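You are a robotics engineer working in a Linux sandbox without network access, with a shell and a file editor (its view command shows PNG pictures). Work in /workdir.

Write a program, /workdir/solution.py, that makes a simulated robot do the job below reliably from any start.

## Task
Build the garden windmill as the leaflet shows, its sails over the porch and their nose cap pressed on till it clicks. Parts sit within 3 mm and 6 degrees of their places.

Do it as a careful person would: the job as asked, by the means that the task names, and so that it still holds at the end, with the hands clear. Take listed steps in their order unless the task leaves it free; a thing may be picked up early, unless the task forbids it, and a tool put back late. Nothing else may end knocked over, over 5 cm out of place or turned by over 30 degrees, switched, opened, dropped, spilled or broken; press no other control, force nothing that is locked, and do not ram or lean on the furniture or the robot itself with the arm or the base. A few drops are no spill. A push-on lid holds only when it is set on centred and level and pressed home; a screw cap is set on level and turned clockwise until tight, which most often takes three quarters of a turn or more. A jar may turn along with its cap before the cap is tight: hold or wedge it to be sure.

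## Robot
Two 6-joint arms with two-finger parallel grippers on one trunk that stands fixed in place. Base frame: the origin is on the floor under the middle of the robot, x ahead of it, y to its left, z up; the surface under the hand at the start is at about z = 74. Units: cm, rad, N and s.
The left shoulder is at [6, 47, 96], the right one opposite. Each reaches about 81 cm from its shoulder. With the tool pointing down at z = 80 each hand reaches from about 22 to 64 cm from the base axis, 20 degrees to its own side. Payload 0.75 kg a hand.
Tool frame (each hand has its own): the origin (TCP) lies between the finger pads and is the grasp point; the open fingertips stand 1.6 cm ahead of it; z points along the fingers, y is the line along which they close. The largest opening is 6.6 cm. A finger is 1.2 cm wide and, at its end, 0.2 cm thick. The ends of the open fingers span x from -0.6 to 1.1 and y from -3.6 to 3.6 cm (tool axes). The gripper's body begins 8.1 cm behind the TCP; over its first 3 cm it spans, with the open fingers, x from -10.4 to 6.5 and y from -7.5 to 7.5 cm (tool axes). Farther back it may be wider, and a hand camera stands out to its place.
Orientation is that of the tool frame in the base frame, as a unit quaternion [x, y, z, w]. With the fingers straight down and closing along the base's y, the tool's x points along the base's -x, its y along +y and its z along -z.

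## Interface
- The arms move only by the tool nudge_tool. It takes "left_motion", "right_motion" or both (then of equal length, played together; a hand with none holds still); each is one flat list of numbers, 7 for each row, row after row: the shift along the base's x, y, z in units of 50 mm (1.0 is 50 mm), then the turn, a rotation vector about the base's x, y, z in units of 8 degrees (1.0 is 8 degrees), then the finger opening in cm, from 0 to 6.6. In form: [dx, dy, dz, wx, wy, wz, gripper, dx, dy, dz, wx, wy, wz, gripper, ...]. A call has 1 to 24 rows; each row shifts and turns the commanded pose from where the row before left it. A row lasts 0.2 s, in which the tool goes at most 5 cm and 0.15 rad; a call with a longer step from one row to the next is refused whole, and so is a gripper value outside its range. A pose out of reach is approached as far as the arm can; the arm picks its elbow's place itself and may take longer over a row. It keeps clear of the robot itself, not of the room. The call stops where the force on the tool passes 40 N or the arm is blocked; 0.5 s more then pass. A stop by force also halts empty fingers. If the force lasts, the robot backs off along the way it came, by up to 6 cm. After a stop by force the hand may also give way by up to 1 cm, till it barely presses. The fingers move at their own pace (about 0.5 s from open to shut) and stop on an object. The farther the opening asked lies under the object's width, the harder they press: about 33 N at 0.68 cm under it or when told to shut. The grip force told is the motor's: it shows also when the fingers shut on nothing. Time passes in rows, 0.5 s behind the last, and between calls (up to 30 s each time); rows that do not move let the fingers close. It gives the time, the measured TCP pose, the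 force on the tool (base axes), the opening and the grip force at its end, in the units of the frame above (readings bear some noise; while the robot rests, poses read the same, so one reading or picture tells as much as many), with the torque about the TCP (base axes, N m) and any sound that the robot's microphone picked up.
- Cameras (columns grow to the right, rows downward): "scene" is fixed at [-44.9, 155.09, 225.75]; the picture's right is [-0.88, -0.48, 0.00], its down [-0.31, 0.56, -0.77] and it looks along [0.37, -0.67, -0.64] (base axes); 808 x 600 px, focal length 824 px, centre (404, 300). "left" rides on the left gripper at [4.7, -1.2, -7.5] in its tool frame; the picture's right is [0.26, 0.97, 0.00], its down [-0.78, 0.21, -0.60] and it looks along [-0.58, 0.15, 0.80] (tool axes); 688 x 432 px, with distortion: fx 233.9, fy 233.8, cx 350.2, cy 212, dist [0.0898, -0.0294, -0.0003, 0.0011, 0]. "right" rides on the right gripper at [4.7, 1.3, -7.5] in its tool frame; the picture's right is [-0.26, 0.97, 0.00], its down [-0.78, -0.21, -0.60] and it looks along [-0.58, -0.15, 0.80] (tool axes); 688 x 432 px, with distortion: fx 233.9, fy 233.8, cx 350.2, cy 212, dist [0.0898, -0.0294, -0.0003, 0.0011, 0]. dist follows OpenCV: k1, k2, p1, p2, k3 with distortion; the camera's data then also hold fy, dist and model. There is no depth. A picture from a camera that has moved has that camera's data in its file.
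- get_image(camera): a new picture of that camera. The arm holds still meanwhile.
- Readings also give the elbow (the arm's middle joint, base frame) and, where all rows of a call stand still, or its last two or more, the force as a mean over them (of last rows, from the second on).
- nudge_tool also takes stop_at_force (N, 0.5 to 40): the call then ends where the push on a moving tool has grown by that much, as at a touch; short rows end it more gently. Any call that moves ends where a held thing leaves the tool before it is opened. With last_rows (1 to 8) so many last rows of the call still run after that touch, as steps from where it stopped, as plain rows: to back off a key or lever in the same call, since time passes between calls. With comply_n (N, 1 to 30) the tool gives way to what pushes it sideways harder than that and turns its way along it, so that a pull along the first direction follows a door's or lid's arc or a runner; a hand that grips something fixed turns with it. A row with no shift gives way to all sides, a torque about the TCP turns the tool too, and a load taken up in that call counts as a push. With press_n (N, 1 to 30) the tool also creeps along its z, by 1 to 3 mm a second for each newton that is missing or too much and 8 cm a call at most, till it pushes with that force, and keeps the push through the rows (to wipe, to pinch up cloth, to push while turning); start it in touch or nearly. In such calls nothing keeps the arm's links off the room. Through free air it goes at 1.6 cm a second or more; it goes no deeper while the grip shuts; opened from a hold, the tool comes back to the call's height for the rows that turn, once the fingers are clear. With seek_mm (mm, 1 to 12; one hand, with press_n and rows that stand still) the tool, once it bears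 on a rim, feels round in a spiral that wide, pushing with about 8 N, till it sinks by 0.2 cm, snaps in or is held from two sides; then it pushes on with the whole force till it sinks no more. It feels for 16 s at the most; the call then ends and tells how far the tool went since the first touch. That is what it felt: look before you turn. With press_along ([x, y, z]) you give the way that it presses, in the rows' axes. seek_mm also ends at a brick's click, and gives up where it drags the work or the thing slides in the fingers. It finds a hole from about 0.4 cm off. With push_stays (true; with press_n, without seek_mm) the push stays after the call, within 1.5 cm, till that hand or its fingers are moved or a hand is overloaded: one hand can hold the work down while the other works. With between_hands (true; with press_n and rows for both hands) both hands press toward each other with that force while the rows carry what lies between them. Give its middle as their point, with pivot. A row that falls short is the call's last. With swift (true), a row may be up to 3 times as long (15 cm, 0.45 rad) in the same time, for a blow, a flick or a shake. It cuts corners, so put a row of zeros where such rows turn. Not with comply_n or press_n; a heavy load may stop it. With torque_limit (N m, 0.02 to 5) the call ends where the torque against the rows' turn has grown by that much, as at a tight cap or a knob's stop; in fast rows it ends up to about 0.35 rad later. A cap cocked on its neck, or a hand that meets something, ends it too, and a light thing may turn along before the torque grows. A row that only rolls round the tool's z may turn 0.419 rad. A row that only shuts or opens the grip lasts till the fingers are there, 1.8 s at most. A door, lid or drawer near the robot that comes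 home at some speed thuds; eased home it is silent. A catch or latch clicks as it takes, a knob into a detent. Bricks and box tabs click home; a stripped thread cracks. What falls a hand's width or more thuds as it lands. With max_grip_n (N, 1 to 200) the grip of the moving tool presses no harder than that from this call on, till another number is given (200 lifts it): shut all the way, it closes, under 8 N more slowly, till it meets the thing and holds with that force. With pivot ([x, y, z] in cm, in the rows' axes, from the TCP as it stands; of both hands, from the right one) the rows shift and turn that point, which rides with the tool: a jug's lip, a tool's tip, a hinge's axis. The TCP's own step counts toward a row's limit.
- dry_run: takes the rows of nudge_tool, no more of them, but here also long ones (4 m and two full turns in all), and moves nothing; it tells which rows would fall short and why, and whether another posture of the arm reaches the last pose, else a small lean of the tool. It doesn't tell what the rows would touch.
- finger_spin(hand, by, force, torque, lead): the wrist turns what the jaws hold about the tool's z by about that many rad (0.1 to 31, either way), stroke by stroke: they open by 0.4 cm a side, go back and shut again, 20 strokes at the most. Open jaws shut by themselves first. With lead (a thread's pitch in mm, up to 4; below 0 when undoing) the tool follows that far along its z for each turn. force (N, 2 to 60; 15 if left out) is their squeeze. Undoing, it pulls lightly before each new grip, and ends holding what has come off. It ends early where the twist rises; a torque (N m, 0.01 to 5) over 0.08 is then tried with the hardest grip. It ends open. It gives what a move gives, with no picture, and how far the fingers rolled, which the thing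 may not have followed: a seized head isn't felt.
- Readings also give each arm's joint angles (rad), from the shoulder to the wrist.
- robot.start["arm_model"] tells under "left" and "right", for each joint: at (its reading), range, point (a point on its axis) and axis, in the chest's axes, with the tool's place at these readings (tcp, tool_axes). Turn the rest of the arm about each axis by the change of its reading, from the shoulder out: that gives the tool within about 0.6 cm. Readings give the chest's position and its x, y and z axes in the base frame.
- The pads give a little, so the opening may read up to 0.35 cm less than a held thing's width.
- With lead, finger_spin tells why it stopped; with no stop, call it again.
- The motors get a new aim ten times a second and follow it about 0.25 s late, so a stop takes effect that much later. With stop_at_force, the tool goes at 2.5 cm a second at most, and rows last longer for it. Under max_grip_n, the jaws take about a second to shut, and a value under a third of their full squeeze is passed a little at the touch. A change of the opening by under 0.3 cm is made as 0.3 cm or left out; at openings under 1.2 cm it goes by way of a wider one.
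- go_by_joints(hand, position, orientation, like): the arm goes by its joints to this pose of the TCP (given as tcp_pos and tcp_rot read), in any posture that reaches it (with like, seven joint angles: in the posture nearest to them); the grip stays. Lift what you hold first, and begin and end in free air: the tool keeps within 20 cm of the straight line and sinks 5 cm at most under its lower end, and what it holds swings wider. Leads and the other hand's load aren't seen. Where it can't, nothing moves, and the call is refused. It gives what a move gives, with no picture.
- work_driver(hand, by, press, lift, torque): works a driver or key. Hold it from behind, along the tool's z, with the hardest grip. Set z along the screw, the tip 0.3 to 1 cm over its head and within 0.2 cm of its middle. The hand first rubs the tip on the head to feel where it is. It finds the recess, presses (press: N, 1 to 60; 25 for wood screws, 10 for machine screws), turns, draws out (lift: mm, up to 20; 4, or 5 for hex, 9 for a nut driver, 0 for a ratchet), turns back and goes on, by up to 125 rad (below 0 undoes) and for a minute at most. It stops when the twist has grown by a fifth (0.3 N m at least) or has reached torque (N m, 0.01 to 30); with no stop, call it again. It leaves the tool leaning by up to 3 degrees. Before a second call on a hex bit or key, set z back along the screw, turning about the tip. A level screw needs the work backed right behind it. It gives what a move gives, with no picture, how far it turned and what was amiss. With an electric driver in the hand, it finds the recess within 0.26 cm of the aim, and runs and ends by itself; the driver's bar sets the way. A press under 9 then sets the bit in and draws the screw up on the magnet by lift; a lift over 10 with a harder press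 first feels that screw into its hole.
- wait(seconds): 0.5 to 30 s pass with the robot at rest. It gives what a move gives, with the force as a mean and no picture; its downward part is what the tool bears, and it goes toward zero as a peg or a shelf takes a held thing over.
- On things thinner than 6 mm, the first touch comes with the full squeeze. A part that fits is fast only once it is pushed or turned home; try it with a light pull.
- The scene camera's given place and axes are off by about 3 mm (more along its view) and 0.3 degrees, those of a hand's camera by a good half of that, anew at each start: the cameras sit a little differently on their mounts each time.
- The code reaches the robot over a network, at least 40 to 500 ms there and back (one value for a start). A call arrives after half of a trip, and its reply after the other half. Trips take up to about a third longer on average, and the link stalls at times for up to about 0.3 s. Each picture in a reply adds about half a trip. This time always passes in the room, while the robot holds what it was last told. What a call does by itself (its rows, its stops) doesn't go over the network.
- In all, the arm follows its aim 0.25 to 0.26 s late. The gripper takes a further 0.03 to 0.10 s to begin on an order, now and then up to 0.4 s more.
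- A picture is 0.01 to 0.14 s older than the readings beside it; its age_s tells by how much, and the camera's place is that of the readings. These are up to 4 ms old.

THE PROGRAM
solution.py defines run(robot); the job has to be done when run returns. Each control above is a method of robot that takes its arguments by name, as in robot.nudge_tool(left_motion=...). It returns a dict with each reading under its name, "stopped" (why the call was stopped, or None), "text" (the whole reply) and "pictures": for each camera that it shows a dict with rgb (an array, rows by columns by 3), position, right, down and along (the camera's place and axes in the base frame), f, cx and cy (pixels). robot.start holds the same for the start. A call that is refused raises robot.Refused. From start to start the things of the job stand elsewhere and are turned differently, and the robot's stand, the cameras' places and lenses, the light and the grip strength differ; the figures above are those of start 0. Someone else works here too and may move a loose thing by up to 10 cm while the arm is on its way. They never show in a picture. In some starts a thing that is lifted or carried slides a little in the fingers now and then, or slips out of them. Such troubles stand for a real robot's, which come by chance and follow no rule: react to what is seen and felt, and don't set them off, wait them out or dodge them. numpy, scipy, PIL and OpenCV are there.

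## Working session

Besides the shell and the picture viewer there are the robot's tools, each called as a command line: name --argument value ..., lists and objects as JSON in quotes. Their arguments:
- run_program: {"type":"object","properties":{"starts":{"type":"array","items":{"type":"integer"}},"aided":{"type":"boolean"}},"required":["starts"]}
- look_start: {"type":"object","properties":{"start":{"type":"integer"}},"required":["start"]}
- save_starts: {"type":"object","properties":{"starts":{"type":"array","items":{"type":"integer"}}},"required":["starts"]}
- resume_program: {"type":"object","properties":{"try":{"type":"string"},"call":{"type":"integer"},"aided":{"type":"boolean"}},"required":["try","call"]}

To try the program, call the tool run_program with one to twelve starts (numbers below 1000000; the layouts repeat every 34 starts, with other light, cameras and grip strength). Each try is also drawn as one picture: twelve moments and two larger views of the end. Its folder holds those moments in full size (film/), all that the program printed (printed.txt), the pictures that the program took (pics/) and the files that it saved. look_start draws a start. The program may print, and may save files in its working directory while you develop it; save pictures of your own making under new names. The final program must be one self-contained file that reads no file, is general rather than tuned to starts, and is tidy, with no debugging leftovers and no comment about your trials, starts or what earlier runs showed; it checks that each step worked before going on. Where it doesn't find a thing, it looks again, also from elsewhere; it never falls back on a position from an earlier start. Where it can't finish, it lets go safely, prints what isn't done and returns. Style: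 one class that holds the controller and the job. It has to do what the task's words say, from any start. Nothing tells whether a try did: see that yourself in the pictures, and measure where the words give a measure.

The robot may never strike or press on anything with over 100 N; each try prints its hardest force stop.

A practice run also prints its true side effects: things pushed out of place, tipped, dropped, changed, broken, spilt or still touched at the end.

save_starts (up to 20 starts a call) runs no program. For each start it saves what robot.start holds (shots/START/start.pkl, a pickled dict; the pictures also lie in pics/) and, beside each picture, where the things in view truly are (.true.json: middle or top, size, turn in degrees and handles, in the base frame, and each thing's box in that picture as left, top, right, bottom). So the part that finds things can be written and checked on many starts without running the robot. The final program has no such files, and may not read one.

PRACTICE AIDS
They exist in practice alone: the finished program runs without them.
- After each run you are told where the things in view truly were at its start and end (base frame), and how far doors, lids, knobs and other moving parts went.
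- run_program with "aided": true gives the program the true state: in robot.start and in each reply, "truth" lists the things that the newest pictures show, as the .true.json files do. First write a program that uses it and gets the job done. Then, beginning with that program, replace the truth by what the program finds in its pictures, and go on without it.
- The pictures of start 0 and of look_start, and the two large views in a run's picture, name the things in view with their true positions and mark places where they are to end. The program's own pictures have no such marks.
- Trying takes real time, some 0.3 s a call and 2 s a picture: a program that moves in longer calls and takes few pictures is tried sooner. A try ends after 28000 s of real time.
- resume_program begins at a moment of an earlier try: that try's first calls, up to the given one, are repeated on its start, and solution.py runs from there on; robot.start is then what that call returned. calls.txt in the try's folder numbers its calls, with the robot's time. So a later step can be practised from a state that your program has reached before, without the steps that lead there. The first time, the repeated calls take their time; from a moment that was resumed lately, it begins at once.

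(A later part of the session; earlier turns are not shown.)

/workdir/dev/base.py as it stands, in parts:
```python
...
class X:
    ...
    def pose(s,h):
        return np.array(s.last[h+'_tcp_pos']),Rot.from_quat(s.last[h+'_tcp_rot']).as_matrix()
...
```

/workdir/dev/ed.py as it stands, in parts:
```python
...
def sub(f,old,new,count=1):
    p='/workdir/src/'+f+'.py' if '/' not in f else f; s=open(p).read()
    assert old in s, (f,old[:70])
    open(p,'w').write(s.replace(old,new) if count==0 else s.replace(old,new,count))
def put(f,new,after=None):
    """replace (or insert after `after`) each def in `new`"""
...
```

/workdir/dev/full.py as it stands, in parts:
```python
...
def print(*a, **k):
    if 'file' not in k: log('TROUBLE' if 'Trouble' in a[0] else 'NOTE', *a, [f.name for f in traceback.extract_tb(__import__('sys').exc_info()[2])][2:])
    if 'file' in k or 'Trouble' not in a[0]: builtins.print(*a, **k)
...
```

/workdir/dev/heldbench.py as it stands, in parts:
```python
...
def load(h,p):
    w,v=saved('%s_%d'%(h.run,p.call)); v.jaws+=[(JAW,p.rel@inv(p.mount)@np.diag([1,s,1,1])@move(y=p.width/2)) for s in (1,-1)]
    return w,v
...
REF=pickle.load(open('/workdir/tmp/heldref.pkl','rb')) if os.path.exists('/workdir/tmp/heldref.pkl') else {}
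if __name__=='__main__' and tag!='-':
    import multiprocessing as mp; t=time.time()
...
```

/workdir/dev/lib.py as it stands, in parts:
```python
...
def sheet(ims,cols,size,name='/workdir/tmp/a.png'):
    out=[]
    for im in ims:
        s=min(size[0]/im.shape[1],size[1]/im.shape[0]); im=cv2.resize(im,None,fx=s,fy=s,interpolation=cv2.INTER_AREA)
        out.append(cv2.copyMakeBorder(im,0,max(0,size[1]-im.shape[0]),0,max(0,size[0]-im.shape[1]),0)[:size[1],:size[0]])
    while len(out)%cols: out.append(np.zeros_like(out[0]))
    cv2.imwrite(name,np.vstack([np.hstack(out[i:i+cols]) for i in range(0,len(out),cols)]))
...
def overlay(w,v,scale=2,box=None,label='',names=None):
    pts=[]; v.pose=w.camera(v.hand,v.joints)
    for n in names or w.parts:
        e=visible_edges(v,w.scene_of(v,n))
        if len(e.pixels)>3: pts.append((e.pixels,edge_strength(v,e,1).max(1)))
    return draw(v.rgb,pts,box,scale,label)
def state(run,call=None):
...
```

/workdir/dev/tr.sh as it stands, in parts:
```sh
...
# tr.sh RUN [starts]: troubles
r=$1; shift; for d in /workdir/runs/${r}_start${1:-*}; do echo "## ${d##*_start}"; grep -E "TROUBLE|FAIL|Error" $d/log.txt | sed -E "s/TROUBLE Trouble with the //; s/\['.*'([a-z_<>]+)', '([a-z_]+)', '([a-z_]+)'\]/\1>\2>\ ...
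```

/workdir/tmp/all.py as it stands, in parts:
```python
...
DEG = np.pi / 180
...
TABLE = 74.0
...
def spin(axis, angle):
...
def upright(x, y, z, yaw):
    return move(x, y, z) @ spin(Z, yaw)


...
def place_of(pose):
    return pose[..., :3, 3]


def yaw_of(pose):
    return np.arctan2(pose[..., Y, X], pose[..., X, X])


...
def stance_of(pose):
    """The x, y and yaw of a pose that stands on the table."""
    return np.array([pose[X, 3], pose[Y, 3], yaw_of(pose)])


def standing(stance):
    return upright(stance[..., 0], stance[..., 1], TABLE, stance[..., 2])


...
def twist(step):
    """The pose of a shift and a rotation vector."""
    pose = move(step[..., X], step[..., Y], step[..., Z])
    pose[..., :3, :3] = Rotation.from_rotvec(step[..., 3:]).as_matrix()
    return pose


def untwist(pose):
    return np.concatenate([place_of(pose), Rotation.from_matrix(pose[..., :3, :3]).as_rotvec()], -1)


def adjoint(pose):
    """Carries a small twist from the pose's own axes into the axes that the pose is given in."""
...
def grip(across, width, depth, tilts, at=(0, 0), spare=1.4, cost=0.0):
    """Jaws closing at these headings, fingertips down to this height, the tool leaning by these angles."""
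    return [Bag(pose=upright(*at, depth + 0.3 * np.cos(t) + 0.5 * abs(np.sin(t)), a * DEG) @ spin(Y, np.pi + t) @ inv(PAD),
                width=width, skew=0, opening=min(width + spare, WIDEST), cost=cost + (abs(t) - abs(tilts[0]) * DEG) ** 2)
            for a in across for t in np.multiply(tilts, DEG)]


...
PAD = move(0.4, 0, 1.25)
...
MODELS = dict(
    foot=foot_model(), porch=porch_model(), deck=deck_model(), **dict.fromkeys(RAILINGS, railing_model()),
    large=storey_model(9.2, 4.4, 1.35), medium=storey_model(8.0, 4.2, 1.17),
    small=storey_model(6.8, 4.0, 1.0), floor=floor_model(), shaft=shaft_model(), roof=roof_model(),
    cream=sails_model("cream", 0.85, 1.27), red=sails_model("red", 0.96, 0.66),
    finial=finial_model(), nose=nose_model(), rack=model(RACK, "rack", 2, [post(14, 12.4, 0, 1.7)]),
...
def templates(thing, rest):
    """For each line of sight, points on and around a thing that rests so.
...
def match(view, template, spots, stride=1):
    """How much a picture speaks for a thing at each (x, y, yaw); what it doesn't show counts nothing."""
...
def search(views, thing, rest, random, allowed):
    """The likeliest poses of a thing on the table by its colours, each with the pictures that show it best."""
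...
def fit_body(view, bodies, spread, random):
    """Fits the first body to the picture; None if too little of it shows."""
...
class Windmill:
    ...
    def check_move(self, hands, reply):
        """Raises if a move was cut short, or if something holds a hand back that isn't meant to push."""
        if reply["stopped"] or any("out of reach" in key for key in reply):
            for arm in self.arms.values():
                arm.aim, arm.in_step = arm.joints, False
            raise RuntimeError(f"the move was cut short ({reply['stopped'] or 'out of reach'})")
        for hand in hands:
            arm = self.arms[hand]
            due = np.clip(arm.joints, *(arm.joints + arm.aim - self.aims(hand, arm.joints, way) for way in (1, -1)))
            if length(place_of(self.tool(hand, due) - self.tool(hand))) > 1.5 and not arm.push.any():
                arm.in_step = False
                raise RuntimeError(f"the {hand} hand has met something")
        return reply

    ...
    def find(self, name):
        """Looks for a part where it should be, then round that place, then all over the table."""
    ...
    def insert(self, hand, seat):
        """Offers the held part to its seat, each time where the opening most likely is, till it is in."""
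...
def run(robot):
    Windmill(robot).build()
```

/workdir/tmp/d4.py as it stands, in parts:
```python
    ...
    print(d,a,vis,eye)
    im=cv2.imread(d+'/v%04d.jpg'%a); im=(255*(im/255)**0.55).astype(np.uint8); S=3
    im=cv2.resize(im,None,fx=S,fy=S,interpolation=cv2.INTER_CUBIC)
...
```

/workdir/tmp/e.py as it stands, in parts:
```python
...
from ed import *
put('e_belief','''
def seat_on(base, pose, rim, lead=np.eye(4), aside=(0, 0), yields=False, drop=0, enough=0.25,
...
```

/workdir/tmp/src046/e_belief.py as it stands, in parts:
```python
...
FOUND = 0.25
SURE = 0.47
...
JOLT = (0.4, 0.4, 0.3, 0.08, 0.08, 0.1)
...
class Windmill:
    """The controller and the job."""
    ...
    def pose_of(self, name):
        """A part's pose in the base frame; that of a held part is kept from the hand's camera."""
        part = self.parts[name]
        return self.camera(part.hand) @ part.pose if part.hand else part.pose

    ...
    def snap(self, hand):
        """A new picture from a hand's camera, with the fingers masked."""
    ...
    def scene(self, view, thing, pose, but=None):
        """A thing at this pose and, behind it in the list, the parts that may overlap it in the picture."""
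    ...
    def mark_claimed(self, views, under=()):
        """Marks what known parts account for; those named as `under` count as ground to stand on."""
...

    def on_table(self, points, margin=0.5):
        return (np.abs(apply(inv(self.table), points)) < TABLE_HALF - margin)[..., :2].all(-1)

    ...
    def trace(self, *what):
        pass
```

```bash
cd /workdir && grep -h "" /dev/null; for d in runs/03[678]_* runs/04[0156]_*; do grep -E "TROUBLE.*(left the tool|has left the hand)" $d/log.txt | sed -E "s/TROUBLE Trouble with the //; s/the move was cut short//; s/; the commanded.*one\)\.//; s/'//g; s/advance, <genexpr>, //" | awk -v d=${d#runs/} '{print d, $0}' | cut -c1-170; done; echo; for d in runs/04[56]_*; do grep -E "^[0-9]+ (upset|jump) " $d/log.txt | awk -v d=${d#runs/} '{print d, $0}'; done | grep -v "upset foot\|upset rack" | awk '{print}' | wc -l
```

```text
036_start39 104 foot:  (stopped in row 14 (left hand): the held thing left the tool [place_foot, slide_foot, follow, drive, drive]
036_start39 746 roof: the roof has left the hand. [carry, deliver, insert, hover, check_load]
036_start42 82 foot:  (stopped in row 11 (left hand): the held thing left the tool [place_foot, slide_foot, follow, drive, drive]
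036_start42 105 foot:  (stopped in row 11 (left hand): the held thing left the tool [place_foot, slide_foot, follow, drive, drive]
036_start42 1287 medium:  (stopped in row 8 (left hand): the held thing left the tool [carry, deliver, glide, follow, drive, drive]
036_start42 1311 medium:  (stopped in row 8 (left hand): the held thing left the tool [carry, deliver, glide, follow, drive, drive]
036_start43 135 foot:  (stopped in row 10 (right hand): the held thing left the tool [place_foot, slide_foot, follow, drive, drive]
036_start47 651 floor:  (stopped in row 5 (right hand): the held thing left the tool [carry, deliver, travel, follow, drive, drive]
037_start49 82 foot:  (stopped in row 17 (right hand): the held thing left the tool [place_foot, slide_foot, follow, drive, drive, check_move]
037_start49 143 deck:  (stopped in row 7 (left hand): the held thing left the tool [carry, deliver, travel, follow, drive, drive, check_move]
037_start49 171 deck:  (stopped in row 5 (left hand): the held thing left the tool [carry, deliver, travel, follow, drive, drive, check_move]
037_start51 97 foot:  (stopped in row 14 (right hand): the held thing left the tool [place_foot, slide_foot, follow, drive, drive, check_move]
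037_start51 201 foot:  (stopped (right hand): the held thing left the tool [place_foot, slide_foot, let_go, set_aim, check_move]
037_start52 87 foot:  (stopped in row 15 (right hand): the held thing left the tool [place_foot, slide_foot, follow, drive, drive, check_move]
037_start52 165 foot:  (stopped (right hand): the held thing left the tool [place_foot, slide_foot, let_go, set_aim, check_move]
037_start54 122 foot:  (stopped in row 13 (right hand): the held thing left the tool [place_foot, slide_foot, follow, drive, drive, check_move]
037_start54 149 foot:  (stopped in row 12 (right hand): the held thing left the tool [place_foot, slide_foot, follow, drive, drive, check_move]
037_start55 165 foot:  (stopped in row 19 (right hand): the held thing left the tool [place_foot, slide_foot, follow, drive, drive, check_move]
037_start57 207 foot:  (stopped (left hand): the held thing left the tool [place_foot, slide_foot, let_go, set_aim, check_move]
037_start57 770 medium:  (stopped in row 7 (left hand): the held thing left the tool [carry, deliver, glide, follow, drive, drive, check_move]
037_start58 156 foot:  (stopped in row 11 (right hand): the held thing left the tool [place_foot, slide_foot, follow, drive, drive, check_move]
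037_start58 204 foot:  (stopped in row 9 (right hand): the held thing left the tool [place_foot, slide_foot, follow, drive, drive, check_move]
038_start60 796 floor:  (stopped in row 7 (right hand): the held thing left the tool [carry, deliver, travel, follow, drive, drive, check_move]
038_start61 718 floor:  (stopped in row 7 (right hand): the held thing left the tool [carry, deliver, travel, follow, drive, drive, check_move]
038_start66 753 floor:  (stopped in row 5 (right hand): the held thing left the tool [carry, deliver, travel, follow, drive, drive, check_move]
041_start91 591 large:  (stopped in row 6 (left hand): the held thing left the tool [carry, deliver, travel, follow, drive, drive, check_move]
045_start100 256 deck:  (stopped in row 5 (left hand): the held thing left the tool [carry, deliver, travel, follow, drive, drive, check_move]
045_start120 629 small:  (stopped in row 1 (left hand): the held thing left the tool [carry, deliver, travel, follow, drive, drive, check_move]
045_start97 59 foot:  (stopped in row 6 (right hand): the held thing left the tool [place_foot, set_aside, carry, deliver, glide, follow, drive, drive, check_move]
046_start109 166 deck:  (stopped (left hand): the held thing left the tool [carry, deliver, insert, hover, poise, edge, edge_to, set_aim, check_move]
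046_start111 868 roof:  (stopped in row 7 (right hand): the held thing left the tool [carry, deliver, glide, follow, drive, drive, check_move]
046_start121 827 red:  (stopped in row 19 (right hand): the held thing left the tool [carry, deliver, travel, follow, drive, drive, check_move]

213
```

```bash
cd /workdir && cat > tmp/r2.py <<'EOF'
exec(open('/workdir/dev/lib.py').read())
for d in sorted(glob.glob('/workdir/runs/04[56]_start*')):
    cur=None; rows=[]
    def flush():
        if rows and np.ptp([r[1][2] for r in rows[1:] or rows])>0.22: print(d[-12:],cur,' '.join('%d:%.2f'%(c,t[2]) for c,t in rows[:14]), rows[-1][1])
    for f in sorted(glob.glob(d+'/v*.pkl')):
        v=pickle.load(open(f,'rb')); a=v['arm']
        if a.load and a.grip and not a.load.startswith('rail'):
            tool=v['pose']@inv(a.mount); t=untwist(inv(tool@PAD)@v['parts'][a.load]@a.grip.pose@PAD)
            if a.load!=cur: flush(); cur,rows=a.load,[]
            rows.append((int(f[-8:-4]),t))
    flush()
EOF
python tmp/r2.py; sed -n 146,168p runs/046_start109/calls.txt | tr '\n' ';'
```

```text
045_start120 small 628:-0.06 654:-0.09 656:0.22 660:0.26 665:0.38 669:0.33 676:0.30 [-0.29 -0.    0.3   0.01 -0.02 -0.  ]
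/045_start95 porch 36:-0.25 38:-0.33 42:-0.33 46:-0.33 173:-0.05 175:-0.06 179:-0.05 184:-0.06 [-0.   -0.04 -0.06 -0.01 -0.    0.  ]
/045_start96 deck 123:-0.01 126:0.52 129:0.54 134:0.55 138:0.57 142:1.01 146:1.01 153:0.99 [-0.38  0.    0.99 -0.   -0.02 -0.  ]
/045_start96 cream 705:-0.11 707:-0.10 711:-0.10 716:-0.10 720:-0.09 724:-0.09 727:-0.09 730:-0.08 733:-0.08 736:-0.08 739:-0.09 742:-0.08 745:-0.10 748:-0.34 [-0.08 -0.02 -0.11 -0.01 -0.   -0.  ]
046_start107 large 621:0.01 624:0.02 628:0.01 631:0.01 634:0.27 637:0.27 642:0.28 [-0.06  0.01  0.28 -0.   -0.   -0.  ]
046_start109 deck 146:0.00 148:0.02 151:0.02 156:0.50 160:0.51 164:0.52 [-0.05 -0.01  0.52  0.    0.   -0.  ]
046_start111 shaft 804:-0.06 807:0.27 811:0.30 814:0.30 817:-0.01 820:-0.04 823:-0.06 828:-0.06 831:-0.07 834:-0.08 837:-0.09 843:-0.11 847:-0.11 853:-0.12 [ 0.13  0.01 -0.12  0.    0.04 -0.01]
146 260.9 s get_image;147 266.9 s nudge_tool;148 267.1 s get_image;149 272.2 s nudge_tool;150 272.5 s get_image;151 273.1 s get_image;152 275.2 s nudge_tool;153 276.2 s go_by_joints;154 277.3 s go_by_joints;155 277.6 s get_image;156 278.3 s get_image;157 279.7 s go_by_joints;158 280.7 s go_by_joints;159 281.0 s get_image;160 281.7 s get_image;161 283.1 s go_by_joints;162 284.2 s go_by_joints;163 284.4 s get_image;164 285.1 s get_image;165 286.5 s go_by_joints;166 287.4 s go_by_joints;167 288.4 s go_by_joints;168 289.6 s nudge_tool;
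```

```bash
cd /workdir && sed -n '72,328p' src/d_vision.py
```

```text
def camera_pose(picture):
    pose = move(*picture["position"])
    pose[:3, :3] = Rotation.from_matrix(np.array([picture[k] for k in ("right", "down", "along")]).T).as_matrix()
    return pose


def develop(picture):
    """A picture without lens distortion, with its tones and its light as judged by the table top."""
    f, centre = picture["f"], np.array([picture["cx"], picture["cy"]])
    lens, ideal = (np.array([[f, 0, centre[0]], [0, fy, centre[1]], [0, 0, 1]]) for fy in (picture.get("fy", f), f))
    inner = np.pad(np.ones(np.subtract(picture["rgb"].shape[:2], 8), np.uint8), 4)
    rgb, free = (cv2.undistort(image, lens, np.array(picture.get("dist", np.zeros(5))), None, ideal)
                 for image in (np.asarray(picture["rgb"], np.uint8), inner))
    view = Bag(rgb=rgb, f=f, centre=centre, pose=camera_pose(picture), free=free * inner, light=np.ones(3),
               tone=tones(cv2.GaussianBlur(rgb.astype(np.float32), (0, 0), 0.6)),
               plain=cv2.GaussianBlur(plain_tones(rgb), (0, 0), 0.6))
    pixels = np.argwhere(free[::8, ::8])[:, ::-1] * 8
    wood = rgb[pixels[:, 1], pixels[:, 0]].astype(float)
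    wood = wood[ahead(on_level(view, pixels, TABLE)) & (wood[:, 0] > 90) & (wood[:, 1] > 1.1 * wood[:, 2])]
    if len(wood) > 30:
        view.light = np.percentile(wood, 55, axis=0) / PAINTS["table"]
    view.wood = likeness(view, view.tone, np.array(PAINTS["table"]), np.float32(1))
    return view


def cast(bodies, rays):
    """Depth, paint, normal and body number where each ray first meets a (solids, pose) of the list."""
    hit = Bag(depth=np.full(len(rays), np.inf), paint=np.zeros((len(rays), 3)) + PAINTS["table"],
              normal=np.zeros((len(rays), 3)), body=np.full(len(rays), -1))
    for number, (solids, pose) in enumerate(bodies):
        eye, along = place_of(inv(pose)), rays @ pose[:3, :3] + 1e-12
        a, b = (solids.low - eye) / along, (solids.high - eye) / along
        near = np.flatnonzero(np.minimum(a, b).max(1).clip(0) < np.minimum(np.maximum(a, b).min(1), hit.depth))
        if not len(near):
            continue
        slope = solids.planes[:, :3] @ along[near].T + 1e-12
        reach = -(solids.planes[:, :3] @ eye + solids.planes[:, 3])[:, None] / slope
        entries = np.where(slope < 0, reach, -np.inf)
        entry = np.maximum.reduceat(entries, solids.first)
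        leave = np.minimum.reduceat(np.where(slope > 0, reach, np.inf), solids.first)
        entry[(entry >= leave) | (entry <= 0)] = np.inf
        solid, depth = entry.argmin(0), entry.min(0)
        face = ((entries == depth) & (solids.owner[:, None] == solid)).argmax(0)
        first = depth < hit.depth[near]
        near = near[first]
        hit.depth[near], hit.paint[near], hit.body[near] = depth[first], solids.paints[face[first]], number
        hit.normal[near] = solids.planes[face[first], :3] @ pose[:3, :3].T
    return hit


def shaded(hit, up):
    """The colours of a cast under light from above, and how much each surface faces that light."""
    facing = np.where(hit.body < 0, 1, np.clip(hit.normal @ up, -0.2, 1))
    lit = np.maximum(facing, facing * (2 - facing))
    return hit.paint * (SIDE_LIGHT + (1 - SIDE_LIGHT) * lit[:, None]), facing


def likeness(view, seen, colours, facing):
    """From 0 to 1: how well the tones seen agree with these colours in the picture's light."""
    due = tones(np.minimum(colours * view.light, 255)).astype(np.float32)
    slack = (0.32 - 0.14 * facing).astype(np.float32)
    miss = (np.log((seen[..., 0] + 1e-3) / due[..., 0]) / slack) ** 2
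    miss += ((seen[..., 1] - due[..., 1]) / (0.06 + 0.25 * np.abs(due[..., 1] - 0.24))) ** 2
    miss += ((seen[..., 2] - due[..., 2]) / (0.07 + 0.15 * np.abs(due[..., 2] - 0.47))) ** 2
    return 1 / (1 + 0.25 * miss) ** 2


def gloss_likeness(view, seen, colours, facing):
    """Like likeness, for paint, whose tops may be pale with glare."""
    glare = 85 * (facing > 0.9)[..., None]
    return np.maximum(likeness(view, seen, colours, facing), 0.6 * likeness(view, seen, colours + glare, facing))


def templates(thing, rest):
    """For each line of sight, points on and around a thing that rests so.

    A row holds the point, the thing's colour there or next to it, how much that surface faces the light,
    whether the point is on the thing, and whether it bears the key paint.
    """
    key = rest.round(2).tobytes()
    if key not in thing.templates:
        corners, rows, random = apply(rest, thing.corners), [], np.random.default_rng(0)
        middle = (corners.min(0) + corners.max(0)) / 2
        for sight in SIGHTS:
            eye = move(*(middle + (30 + thing.radius) * sight)) @ spin(Z, np.arctan2(sight[Y], sight[X]))
            eye = eye @ spin(Y, np.arccos(sight[Z]) + np.pi)
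            flat = project(Bag(f=1, centre=0), apply(inv(eye), corners))
            step = np.sqrt(np.ptp(flat, axis=0).prod()) / 36
            halo = round(0.012 / step) + 1
            grid = np.stack(np.meshgrid(*(np.arange(low - 2 * halo * step, high + 2 * halo * step, step)
                                          for low, high in zip(flat.min(0), flat.max(0))), [1.0]), -1)
            hit = cast([(thing, inv(eye) @ rest)], grid.reshape(-1, 3))
            away, nearest = distance_transform_edt(hit.body.reshape(grid.shape[:2]) < 0, return_indices=True)
            away, nearest = away.ravel(), np.ravel_multi_index(nearest, away.shape).ravel()
            used = np.flatnonzero((away == 0) | ((away > halo) & (away <= 2 * halo)))
            colours, facing = shaded(hit, eye[Z, :3])
            _, group, sizes = np.unique(hit.paint[used] @ (1, 1e3, 1e6) + 0.5 * (facing[used] > 0.5),
                                        return_inverse=True, return_counts=True)
            share = np.cumsum(sizes[np.sort(group)] ** -0.5)
            order = np.lexsort((random.random(len(used)), group))
            drawn = used[order[np.searchsorted(share, (np.arange(120) + 0.5) / 120 * share[-1])]]
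            source = nearest[drawn]
            rows.append(np.c_[apply(eye, grid.reshape(-1, 3)[drawn] * hit.depth[source, None]), colours[source],
                              facing[source], away[drawn] == 0, (hit.paint[drawn] == PAINTS[thing.key]).all(1)])
        thing.templates[key] = np.array(rows, np.float32)
    return thing.templates[key]


def match(view, template, spots, stride=1):
    """How much a picture speaks for a thing at each (x, y, yaw); what it doesn't show counts nothing."""
    poses = inv(view.pose) @ standing(spots)
    toward_eye = -np.einsum("nij,ni->nj", poses[:, :3, :3], place_of(poses)) - template[0, :, :3].mean(0)
    rows = template[(toward_eye @ SIGHTS.T).argmax(1), ::stride]
    pixels = project(view, apply(poses.astype(np.float32), rows[..., :3]))
    like = gloss_likeness(view, lookup(view.tone, pixels), rows[..., 3:6], rows[..., 6])
    ground = lookup(view.ground, pixels)
    vote = 0.6 * (like - ground - 0.02) / (like + ground + 0.02) + 0.4 * (like - ground)
    return (np.where(rows[..., 7] > 0, vote, -np.maximum(vote, 0)) * lookup(view.unclaimed, pixels)).mean(1)


def search(views, thing, rest, random, allowed):
    """The likeliest poses of a thing on the table by its colours, each with the pictures that show it best."""
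    template = templates(thing, rest)
    marks = template[template[..., 8 if template[..., 8].any() else 7] > 0]
    typical = marks[marks[:, 6].argsort()[[len(marks) // 3, len(marks) * 5 // 6]]]
    seeds, scores = [np.zeros((0, 3))], [np.zeros(0)]
    for view in views:
        like = np.maximum(*(gloss_likeness(view, view.tone[::2, ::2], mark[3:6], mark[6]) for mark in typical))
        like = (like - view.ground[::2, ::2]) * view.unclaimed[::2, ::2]
        pixels = np.argwhere(like > 0.1)[:, ::-1] * 2
        pixels = pixels[allowed(on_level(view, pixels, TABLE + marks[:, Z].mean()))]
        if not len(pixels):
            continue
        _, cell, crowd = np.unique(pixels // 24 @ (1, 99), return_inverse=True, return_counts=True)
        chance = like[pixels[:, 1] // 2, pixels[:, 0] // 2].astype(float) ** 2 / np.sqrt(crowd[cell])
        count = min(8 * len(pixels), 800 + 3000 // len(views))
        pixels = pixels[random.choice(len(pixels), count, p=chance / chance.sum())]
        mark, yaw = marks[random.integers(len(marks), size=count), None, :3], random.uniform(-np.pi, np.pi, count)
        places = on_level(view, pixels, TABLE + mark[:, 0, Z]) - apply(spin(Z, yaw), mark)[:, 0]
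        seeds.append(np.c_[places[:, :2], yaw])
        scores.append(np.where(allowed(places), match(view, template, seeds[-1], 3), -1))
    seeds = np.vstack(seeds)[np.argsort(-np.concatenate(scores))]
    spread = np.array([0.5 + 0.15 * thing.radius, 0.5 + 0.15 * thing.radius, 0.12 + 1 / thing.radius])

    def shown(view, spot):
        return lookup(view.unclaimed, project(view, apply(inv(view.pose) @ standing(spot), template[0, :, :3]))).mean()

    while len(seeds):
        near = length(seeds[:, :2] - seeds[0, :2]) < 2 + 0.6 * thing.radius
        spots, seeds = seeds[near][:6], seeds[~near]
        nearest = sorted(views, key=lambda view: -shown(view, spots[0]) / length(place_of(view.pose - standing(spots[0]))))[:3]
        for scale in (1, 0.8, 0.6, 0.4, 0.3, 0.2, 0.12, 0.07):
            tries = np.repeat(spots[:max(1, round(6 * scale))], 20, axis=0)
            tries[1:] += random.normal(size=tries[1:].shape) * spread * scale
            tries = np.vstack([tries, spots[0] + np.outer(np.arange(1, 8), (0, 0, np.pi / 4))])
            score = sum(match(view, template, tries) for view in nearest)
            spots = tries[np.argsort(-score)]
        yield Bag(score=score.max() / (0.3 + sum(shown(view, spots[0]) for view in nearest)), pose=standing(spots[0]) @ rest,
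                  views=[view for view in nearest if shown(view, spots[0]) > 0.25])


def visible_edges(view, bodies):
    """The edges of the first body that should show, with the change of tone due across each.

    Across the outline of a near body any change will do, since the hands' shadows and the background are not known.
    """
    thing, pose = bodies[0]
    points, tangents = apply(pose, thing.points), thing.tangents @ pose[:3, :3].T
    flat = points[:, :2] / np.maximum(points[:, 2:], 1e-3)
    along = tangents[:, :2] - flat * tangents[:, 2:]
    span = length(along) * 0.16 * view.f / np.maximum(points[:, Z], 1e-3)
    span *= (points[:, Z] > 2) & (lookup(view.free, project(view, points)) > 0)
    pitch = max(2.5, span.sum() / 900)
    used = np.flatnonzero(np.diff(np.cumsum(span) // pitch, prepend=0))
    used = used[cast(bodies, np.c_[flat[used], np.ones(len(used))]).depth > 0.998 * points[used, Z] - 0.03]
    points, flat, along = points[used], flat[used], unit(along[used])
    normals = np.c_[-along[:, 1], along[:, 0]]
    beside = np.vstack([flat + pixels / view.f * normals for pixels in (-1.5, -0.05, 0.05, 1.5)])
    hit = cast(bodies, np.c_[beside, np.ones(len(beside))])
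    due = np.split(tones(np.minimum(shaded(hit, view.pose[Z, :3])[0] * view.light, 270)), 4)
    paint, normal, body = (np.split(values, 4) for values in (hit.paint, hit.normal, hit.body))
    step = (due[3] + due[2] - due[1] - due[0]) / 2
    smooth = (paint[1] == paint[2]).all(1) & ((normal[1] * normal[2]).sum(1) > 0.85)
    outline = (body[1] != body[2]) & (body[0] != body[3]) & (length(points) < 29)
    shows = (((due[3] - due[0]) * (due[2] - due[1])).sum(1) > 0.005) & ~smooth | outline
    points, normals, step, outline = points[shows], normals[shows], step[shows], outline[shows]
    slope = np.c_[normals, -(normals * flat[shows]).sum(1)] * view.f / points[:, 2:] @ pose[:3, :3]
    return Bag(pixels=project(view, points), normals=normals, step=step, level=(due[1] + due[2])[shows, 0] / 2,
               anyhow=np.maximum(outline, 0.15 * (np.minimum(body[1], body[2])[shows] < 0)),
               due=np.clip(np.square(step).sum(1) / 0.05, 0.4 * outline, 1),
               shadowed=np.interp(length(points), (13, 20), (0.7, 0.2)), motion=np.c_[slope, np.cross(apply(inv(pose), points), slope)])


def changes_across(image, edges, reach):
    """The pixels at each half step across each edge, and how much the image changes there."""
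    line = edges.pixels[:, None] + np.arange(-reach - 1, reach + 1.1, 0.5)[:, None] * edges.normals[:, None]
    along = edges.normals[:, None, ::-1] * (1, -1)
    profile = sum(lookup(image, line + side * along) for side in (-0.7, 0.7)) / 2
    return line[:, 2:-2], profile[:, 4:] - profile[:, :-4]


def edge_strength(view, edges, reach):
    """From 0 to 1 at each half pixel across each edge: how much the picture shows that edge there."""
    line, change = changes_across(view.tone, edges, reach)
    change[..., 0] *= np.clip(edges.level[:, None] / (lookup(view.tone, line)[..., 0] + 1e-3), 1, 2)
    size, hue = length(change), edges.step[:, None, 1:]
    agreement = np.clip((change * unit(edges.step)[:, None]).sum(-1) / (size + 1e-6), 0, 1) ** 2
    by_hue = np.clip(((change[..., 1:] * hue).sum(-1) + 0.01) / (0.4 * np.square(hue).sum(-1) + 0.01), 0, 1)
    size *= np.maximum(np.maximum(agreement, by_hue * edges.shadowed[:, None]), edges.anyhow[:, None])
    size *= lookup(view.free, line)
    return size ** 2 / (size ** 2 + (0.04 + 0.18 * length(edges.step))[:, None] ** 2)


def rough_fit(view, edges, spread, random):
    """The twist, drawn from this covariance, that lays most edges on edges of the picture."""
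    root = np.linalg.cholesky(spread + 1e-12 * np.eye(6))
    motion = edges.motion @ root
    scatter = np.percentile(length(motion), 80)
    reach = int(min(3.5 * scatter + 2, 36))
    some = slice(None, None, len(motion) // 130 + 1)
    strength = edge_strength(view, Bag(**{key: value[some] for key, value in vars(edges).items()}), reach)
    best, scale, rows = np.zeros((1, 6)), 1.3, np.arange(len(strength))
    while scale * scatter > 0.4:
        blurred = cv2.GaussianBlur(strength, (0, 1), max(0.6 * scale * scatter, 0.5))
        tries = np.vstack([best, best[random.integers(len(best), size=400)] + scale * random.normal(size=(400, 6))])
        columns = np.clip(np.rint(2 * (tries @ motion[some].T + reach)), 0, 4 * reach).astype(int)
        score = blurred[rows, columns].mean(1) * np.exp(-0.006 * np.square(tries).sum(1))
        best, scale = tries[np.argsort(-score)[:6]], 0.6 * scale
    return root @ best[0]


def fine_fit(view, edges, spread, drift):
    """Robust least squares on the edges near by, for a body that has gone `drift` from its prior.

    Gives the further twist, what the picture alone tells of it, and the share of edges found.
    The seventh unknown is how far bright surfaces bleed over dark ones.
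    """
    strength, size = edge_strength(view, edges, 3), length(changes_across(view.plain, edges, 3)[1])
    a, b, c = size[:, :-2], size[:, 1:-1], size[:, 2:]
    peak = (b > a) & (b >= c)
    offsets = np.arange(-2.5, 2.6, 0.5) + 0.25 * (c - a) / np.maximum(2 * b - a - c, 1e-6) * peak
    motion = np.c_[edges.motion, np.tanh(2 * edges.step[:, 0])]
    prior = np.zeros((7, 7))
    prior[:6, :6], prior[6, 6] = inv(spread + 1e-10 * np.eye(6)), 1 / 0.15 ** 2
    step, rows = np.zeros(7), np.arange(len(motion))
    for width in (2.0, 1.4, 1.0, 0.8, 0.8):
        weights = peak * strength[:, 1:-1] / (1 + ((offsets - (motion @ step)[:, None]) / width) ** 2) ** 2
        chosen = weights.argmax(1)
        weighted = motion.T * weights[rows, chosen] * 1.5
        information, pull = weighted @ motion, weighted @ offsets[rows, chosen]
        step = np.linalg.solve(information + prior, pull - prior[:, :6] @ drift)
    seen = weights.max(1)
    share = information[:6, 6] / (information[6, 6] + prior[6, 6])
    return Bag(step=step[:6], information=information[:6, :6] - np.outer(share, information[6, :6]),
               pull=pull[:6] - share * pull[6], weights=seen, quality=seen.sum() / np.maximum(seen, edges.due).sum(),
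               pixels=edges.pixels + offsets[rows, chosen, None] * edges.normals)
```

```bash
cd /workdir && cat dev/ed.py | head -30; ls runs/046_start109/pics | sed -n 100,130p | tr '\n' ' '; cat runs/046_start109/pics/$(ls runs/046_start109/pics | grep json | sed -n 60p); sed -n 60,100p dev/lib.py; sed -n '/^def level_axes/,/^def /p;/^def standing/,/^def /p;/^def stance_of/,/^def /p;/^def shifted/,/^def /p' src/a_geom.py; sed -n 1,7p src/d_vision.py
```

```text
import re
def sub(f,old,new,count=1):
    p='/workdir/src/'+f+'.py' if '/' not in f else f; s=open(p).read()
    assert old in s, (f,old[:70])
    open(p,'w').write(s.replace(old,new) if count==0 else s.replace(old,new,count))
def put(f,new,after=None):
    """replace (or insert after `after`) each def in `new`"""
    p='/workdir/src/'+f+'.py'; s=open(p).read()
    ind=re.match(r'\n*( *)',new).group(1)
    def span(name):
        m=re.search(r'^(%s@\w+\n)?%sdef %s\(.*?(?=^%s\S|^\S|\Z)'%(ind,ind,name,ind),s,re.S|re.M)
        return m and m.span()
    for m in re.finditer(r'^(?:%s@\w+\n)?%sdef (\w+)\(.*?(?=^%s\S|\Z)'%(ind,ind,ind),new,re.S|re.M):
        name=m.group(1); body=m.group(0).rstrip()+('\n\n' if ind else '\n\n\n'); sp=span(name)
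        if sp: s=s[:sp[0]]+body+s[sp[1]:]
        else:
            e=span(after)[1] if after else len(s); s=s[:e]+body+s[e:]
        after=name
    open(p,'w').write(s)
def drop(f,name,ind='    '):
    p='/workdir/src/'+f+'.py'; s=open(p).read()
    m=re.search(r'^(%s@\w+\n)?%sdef %s\(.*?(?=^%s\S|^\S|\Z)'%(ind,ind,name,ind),s,re.S|re.M)
    open(p,'w').write(s[:m.start()]+s[m.end():])
176_right.png 177_left.json 177_left.png 181_right.json 181_right.png 182_left.json 182_left.png 185_right.json 185_right.png 186_left.json 186_left.png 190_right.json 190_right.png 191_left.json 191_left.png 202_left.json 202_left.png 205_left.json 205_left.png 208_left.json 208_left.png 210_left.json 210_left.png 212_left.json 212_left.png 216_left.json 216_left.png 218_right.json 218_right.png 220_left.json 220_left.png {"position": [36.64, 8.76, 101.8], "right": [-0.9607, 0.2649, 0.0838], "down": [0.2777, 0.9217, 0.2708], "along": [-0.0055, 0.2834, -0.9589], "f": 233.9, "cx": 350.2, "cy": 212.0, "fy": 233.8, "dist": [0.0898, -0.0294, -0.0003, 0.0011, 0], "model": "radial", "age_s": 0.108}    if '/' not in f: r,c=f.rsplit('_',1); f='/workdir/runs/%s/v%04d.pkl'%(r.replace('_','_start'),int(c))
    d=pickle.load(open(f,'rb')); rgb=np.ascontiguousarray(cv2.imread(f[:-3]+'jpg')[...,::-1])
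    v=Bag(rgb=rgb,f=d['f'],centre=d['centre'],pose=d['pose'],light=d['light'],hand=d['hand'],free=cv2.imdecode(d['free'],0),arm=d['arm'],parts=d['parts'],q={n:q for n,_,q in d['pts']},
          tone=tones(cv2.GaussianBlur(rgb.astype(np.float32),(0,0),0.6)),plain=cv2.GaussianBlur(plain_tones(rgb),(0,0),0.6))
    v.whole=cv2.erode((rgb.max(2)>0).astype(np.uint8),np.ones((9,9)),borderValue=0)
    v.jaws=[(JAW,inv(v.arm.mount)@np.diag([1,s,1,1])@move(y=v.arm.width/2)) for s in (1,-1)]
    v.wood=likeness(v,v.tone,np.array(PAINTS['table']),np.float32(1))
    w=Windmill.__new__(Windmill); w.parts={n:Bag(model=MODELS[n],pose=p,hand=None) for n,p in d['parts'].items()}; w.random=np.random.default_rng(0)
    return w,v
def grips(w,st):
  for k in range(min(len(st.poses),4)):
    print(k,place_of(st.poses[k]),*[[(G.width,round(np.arcsin(G.pose[Z,X])/DEG)) for g,G in enumerate(st.thing.grips) if np.isfinite(st.table[h,k,g]) and w.has_room(st,h,k,g)][:12] for h in (0,1)])
def st0(run):
    d='/workdir/runs/'+run.replace('_','_start'); f=sorted(glob.glob(d+'/state*.pkl'))[0]
    w=Windmill.__new__(Windmill); n,d=pickle.load(open(f,'rb')); vars(w).update(d)
    for n, p in w.parts.items(): p.model, p.seat = MODELS[n], p.seat and (SEATS[p.seat[1]] if isinstance(p.seat, tuple) else globals()[p.seat][n])
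    return w
def topmap(w,scale=5,label=''):
    im=np.full((int(80*scale),int(150*scale),3),255,np.uint8)
    px=lambda p:np.c_[(75-p[:,1])*scale,(92-p[:,0])*scale].astype(np.int32)
    cv2.polylines(im,[px(apply(w.table,np.array([(1,1,0),(1,-1,0),(-1,-1,0),(-1,1,0)])*TABLE_HALF))],True,(0,0,0))
    cv2.line(im,(0,int((92-17.8)*scale)),(im.shape[1],int((92-17.8)*scale)),(255,0,0))
    for n in sorted(w.parts,key=lambda n:w.pose_of(n)[2,3]):
        for c,_ in MODELS[n].bulk.shapes:
            h=cv2.convexHull(px(apply(w.pose_of(n),c))); cv2.fillConvexPoly(im,h,[min(255,v)*.9 for v in PAINTS[MODELS[n].key][::-1]]); cv2.polylines(im,[h],True,(0,0,0))
    cv2.putText(im,label,(4,18),0,.6,(0,0,255),2)
    return im
def shifted(pose, by):
    return move(*np.moveaxis(np.asarray(by), -1, 0)) @ pose


def apply(pose, points):
def level_axes(pose):
    """The base frame's axes at a pose's place, given from that pose."""
    return inv(pose) @ move(*place_of(pose))


def stance_of(pose):
def stance_of(pose):
    """The x, y and yaw of a pose that stands on the table."""
    return np.array([pose[X, 3], pose[Y, 3], yaw_of(pose)])


def standing(stance):
def standing(stance):
    return upright(stance[..., 0], stance[..., 1], TABLE, stance[..., 2])


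def stance_change(start, end):
# ---------------------------------------------------------------- pictures

SIGHTS = np.array([(np.sin(lean) * np.cos(a), np.sin(lean) * np.sin(a), np.cos(lean))
                   for lean, count in ((0, 1), (22 * DEG, 8), (42 * DEG, 12), (60 * DEG, 16))
                   for a in np.arange(count) * 2 * np.pi / count])
```

```bash
cd /workdir && cat > tmp/e1.py <<'EOF'
import sys; sys.path.insert(0,'/workdir/dev')
from ed import *
sub('d_vision','''def match(view, template, spots, stride=1):
    """How much a picture speaks for a thing at each (x, y, yaw); what it doesn't show counts nothing."""
    poses = inv(view.pose) @ standing(spots)
''','''def match(view, template, poses, stride=1):
    """How much a picture speaks for a thing at each pose; what it doesn't show counts nothing."""
    poses = inv(view.pose) @ poses
''')
sub('d_vision','match(view, template, seeds[-1], 3)','match(view, template, standing(seeds[-1]), 3)')
sub('d_vision','score = sum(match(view, template, tries) for view in nearest)','score = sum(match(view, template, standing(tries)) for view in nearest)')
put('d_vision','''
def search_fallen(views, thing, last, random):
    """A likely pose, by its colours, of a thing that has fallen from `last` and may lie at any height and slant."""
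    template = templates(thing, np.eye(4))
    poses = upright(*place_of(last)[:2], np.linspace(last[Z, 3], TABLE, 24), yaw_of(last))
    for scale in np.geomspace(1, 0.04, 14):
        tries = np.repeat(poses, 30, axis=0)
        tries[1:] = tries[1:] @ twist(random.normal(size=(len(tries) - 1, 6)) * scale * (3, 3, 1.5, 0.3, 0.3, 0.5))
        tries = np.vstack([tries, poses[0] @ spin(Z, np.arange(1, 8) * np.pi / 4)])
        score = np.mean([match(view, template, tries) for view in views], axis=0)
        poses = tries[np.argsort(-score)[:round(4 + 20 * scale)]]
    return Bag(score=score.max(), pose=poses[0], views=views)
''',after='search')
put('e_belief','''
    def judge(self, found, thing, rest=np.eye(4), slack=1.5):
        """Fits a thing to the pictures near a pose that its colours suggest; gives the merit of that find."""
        root = adjoint(inv(rest)) * (0.3, 0.3, 0.15, 0.01, 0.01, 0.02 + 0.2 / thing.radius) * slack
        fits = [fit_body(view, self.scene(view, thing, found.pose), root @ root.T, self.random)
                for view in found.views if found.score > 0.01]
        found.fits, found.rest = [fit for fit in fits if fit], rest
        counts = np.array([len(fit.weights) for fit in found.fits])
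        found.merit = counts @ [fit.quality for fit in found.fits] / (20 + counts.sum()) + 0.5 * found.score * counts.any()
        self.trace("cand", thing.key, place_of(found.pose), yaw_of(found.pose) / DEG, found.score, found.merit, found.pose[Z, Z])
        return found.merit

    def locate(self, views, thing, allowed, rests=(np.eye(4),), slack=1.5):
        """The best place on the table for a thing by colours and edges, or None if there is no good one."""
        best = None
        for rest in rests:
            for rank, found in enumerate(search(views, thing, rest, self.random, allowed)):
                if rank >= (4 if best and best.merit > SURE else 10):
                    break
                if self.judge(found, thing, rest, slack) > (best.merit if best else 0.27):
                    best = found
        if best:
            step = max(best.fits, key=lambda fit: fit.quality * fit.weights.sum()).step
            best.pose = standing(stance_of(best.pose @ twist(step) @ inv(best.rest))) @ best.rest
        return best

    def locate_fallen(self, views, thing, last):
        """The best pose for a thing that has fallen from `last`, maybe onto other things."""
        self.mark_claimed(views, under=self.parts)
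        finds = [search_fallen(views, thing, last, self.random) for _ in range(10)]
        for found in finds:
            spread = np.diag(np.square(JOLT))
            for view in 2 * views:
                fit = fit_body(view, self.scene(view, thing, found.pose), spread, self.random)
                if fit and fit.quality > FOUND:
                    found.pose, spread = found.pose @ twist(fit.step), inv(inv(spread) + 0.002 * fit.information)
        return max(finds, key=lambda found: self.judge(found, thing))
''',after='on_table')
EOF
python tmp/e1.py; grep -n "    def " src/e_belief.py | tail -12
cat > tmp/r3.py <<'EOF'
exec(open('/workdir/dev/lib.py').read())
def rawview(w,run,call):
    d='/workdir/runs/'+run.replace('_','_start'); jp=sorted(glob.glob(d+'/v*.jpg')); js=[f for f in sorted(glob.glob(d+'/pics/*.json'),key=lambda f:int(f.split('/')[-1].split('_')[0])) if 'true' not in f and not f.split('/')[-1].startswith('000')]
    f=js[jp.index(d+'/v%04d.jpg'%call)]; p=json.load(open(f)); p['rgb']=cv2.imread(f[:-4]+'png')[...,::-1].copy(); hand=f.split('_')[-1][:-5]
    w.robot=Bag(get_image=lambda camera:dict(pictures={hand:p})); return w.snap(hand)
if __name__=='__main__':
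  w=state('046_109'); Windmill.trace=lambda s,*a:print(*[('%.2f'%x if isinstance(x,(float,np.floating)) else x) for x in a]); ims=[]
  last=w.pose_of('deck'); print(place_of(last),place_of(w.pose_of('foot'))); part=w.parts.pop('deck')
  for calls in ((179,181,183),(215,218,220)):
    views=[rawview(w,'046_109',c) for c in calls]; t=time.time()
    f=w.locate_fallen(views,MODELS['deck'],last); print(time.time()-t)
    part.pose=f.pose; w.parts['deck']=part; ims+=[overlay(w,v,1,names=['deck']) for v in views]; del w.parts['deck']
  sheet(ims,3,(600,380))
EOF
python tmp/r3.py
```

```text
338:    def fit_noise(view, thing, pose):
346:    def mark_claimed(self, views, under=()):
358:    def on_table(self, points, margin=0.5):
361:    def judge(self, found, thing, rest=np.eye(4), slack=1.5):
372:    def locate(self, views, thing, allowed, rests=(np.eye(4),), slack=1.5):
386:    def locate_fallen(self, views, thing, last):
398:    def learn_from(self, views, names):
407:    def face_right_way(self, views, name):
419:    def relabel(self, name, turn):
424:    def anchor_cameras(self, views):
445:    def discover(self, views, name, allowed):
465:    def trace(self, *what):
[33.22  7.9  82.27] [33.46  8.42 74.  ]
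cand white [33.    8.12 80.87] -104.07 0.06 0.53 0.97
cand white [33.    8.12 80.88] -149.76 0.07 0.56 0.97
cand white [17.47 26.11 81.53] -157.07 0.04 0.03 0.94
cand white [33.    8.12 80.87] -104.06 0.07 0.54 0.97
cand white [17.01 23.23 86.12] -119.81 0.04 0.04 0.88
cand white [33.    8.12 80.87] -104.04 0.07 0.54 0.97
cand white [33.    8.12 80.87] -104.05 0.07 0.54 0.97
cand white [33.    8.12 80.87] -104.07 0.07 0.54 0.97
cand white [33.    8.12 80.87] -104.01 0.07 0.54 0.97
cand white [33.    8.12 80.87] -104.05 0.08 0.54 0.97
5.488008737564087
cand white [33.01  8.14 80.88] -149.80 0.09 0.57 0.97
cand white [13.33  4.34 81.34] 129.63 0.05 0.08 0.86
cand white [33.01  8.14 80.88] -149.84 0.09 0.57 0.97
cand white [33.01  8.14 80.88] -149.83 0.09 0.56 0.97
cand white [13.71  8.22 83.08] -99.90 0.04 0.03 0.95
cand white [10.35  4.38 77.61] -81.98 0.04 0.05 0.86
cand white [33.01  8.14 80.88] -149.80 0.09 0.57 0.97
cand white [33.01  8.14 80.87] -149.84 0.09 0.56 0.97
cand white [33.01  8.14 80.88] -149.81 0.09 0.56 0.97
cand white [33.01  8.14 80.88] -149.82 0.09 0.56 0.97
5.318042993545532
```

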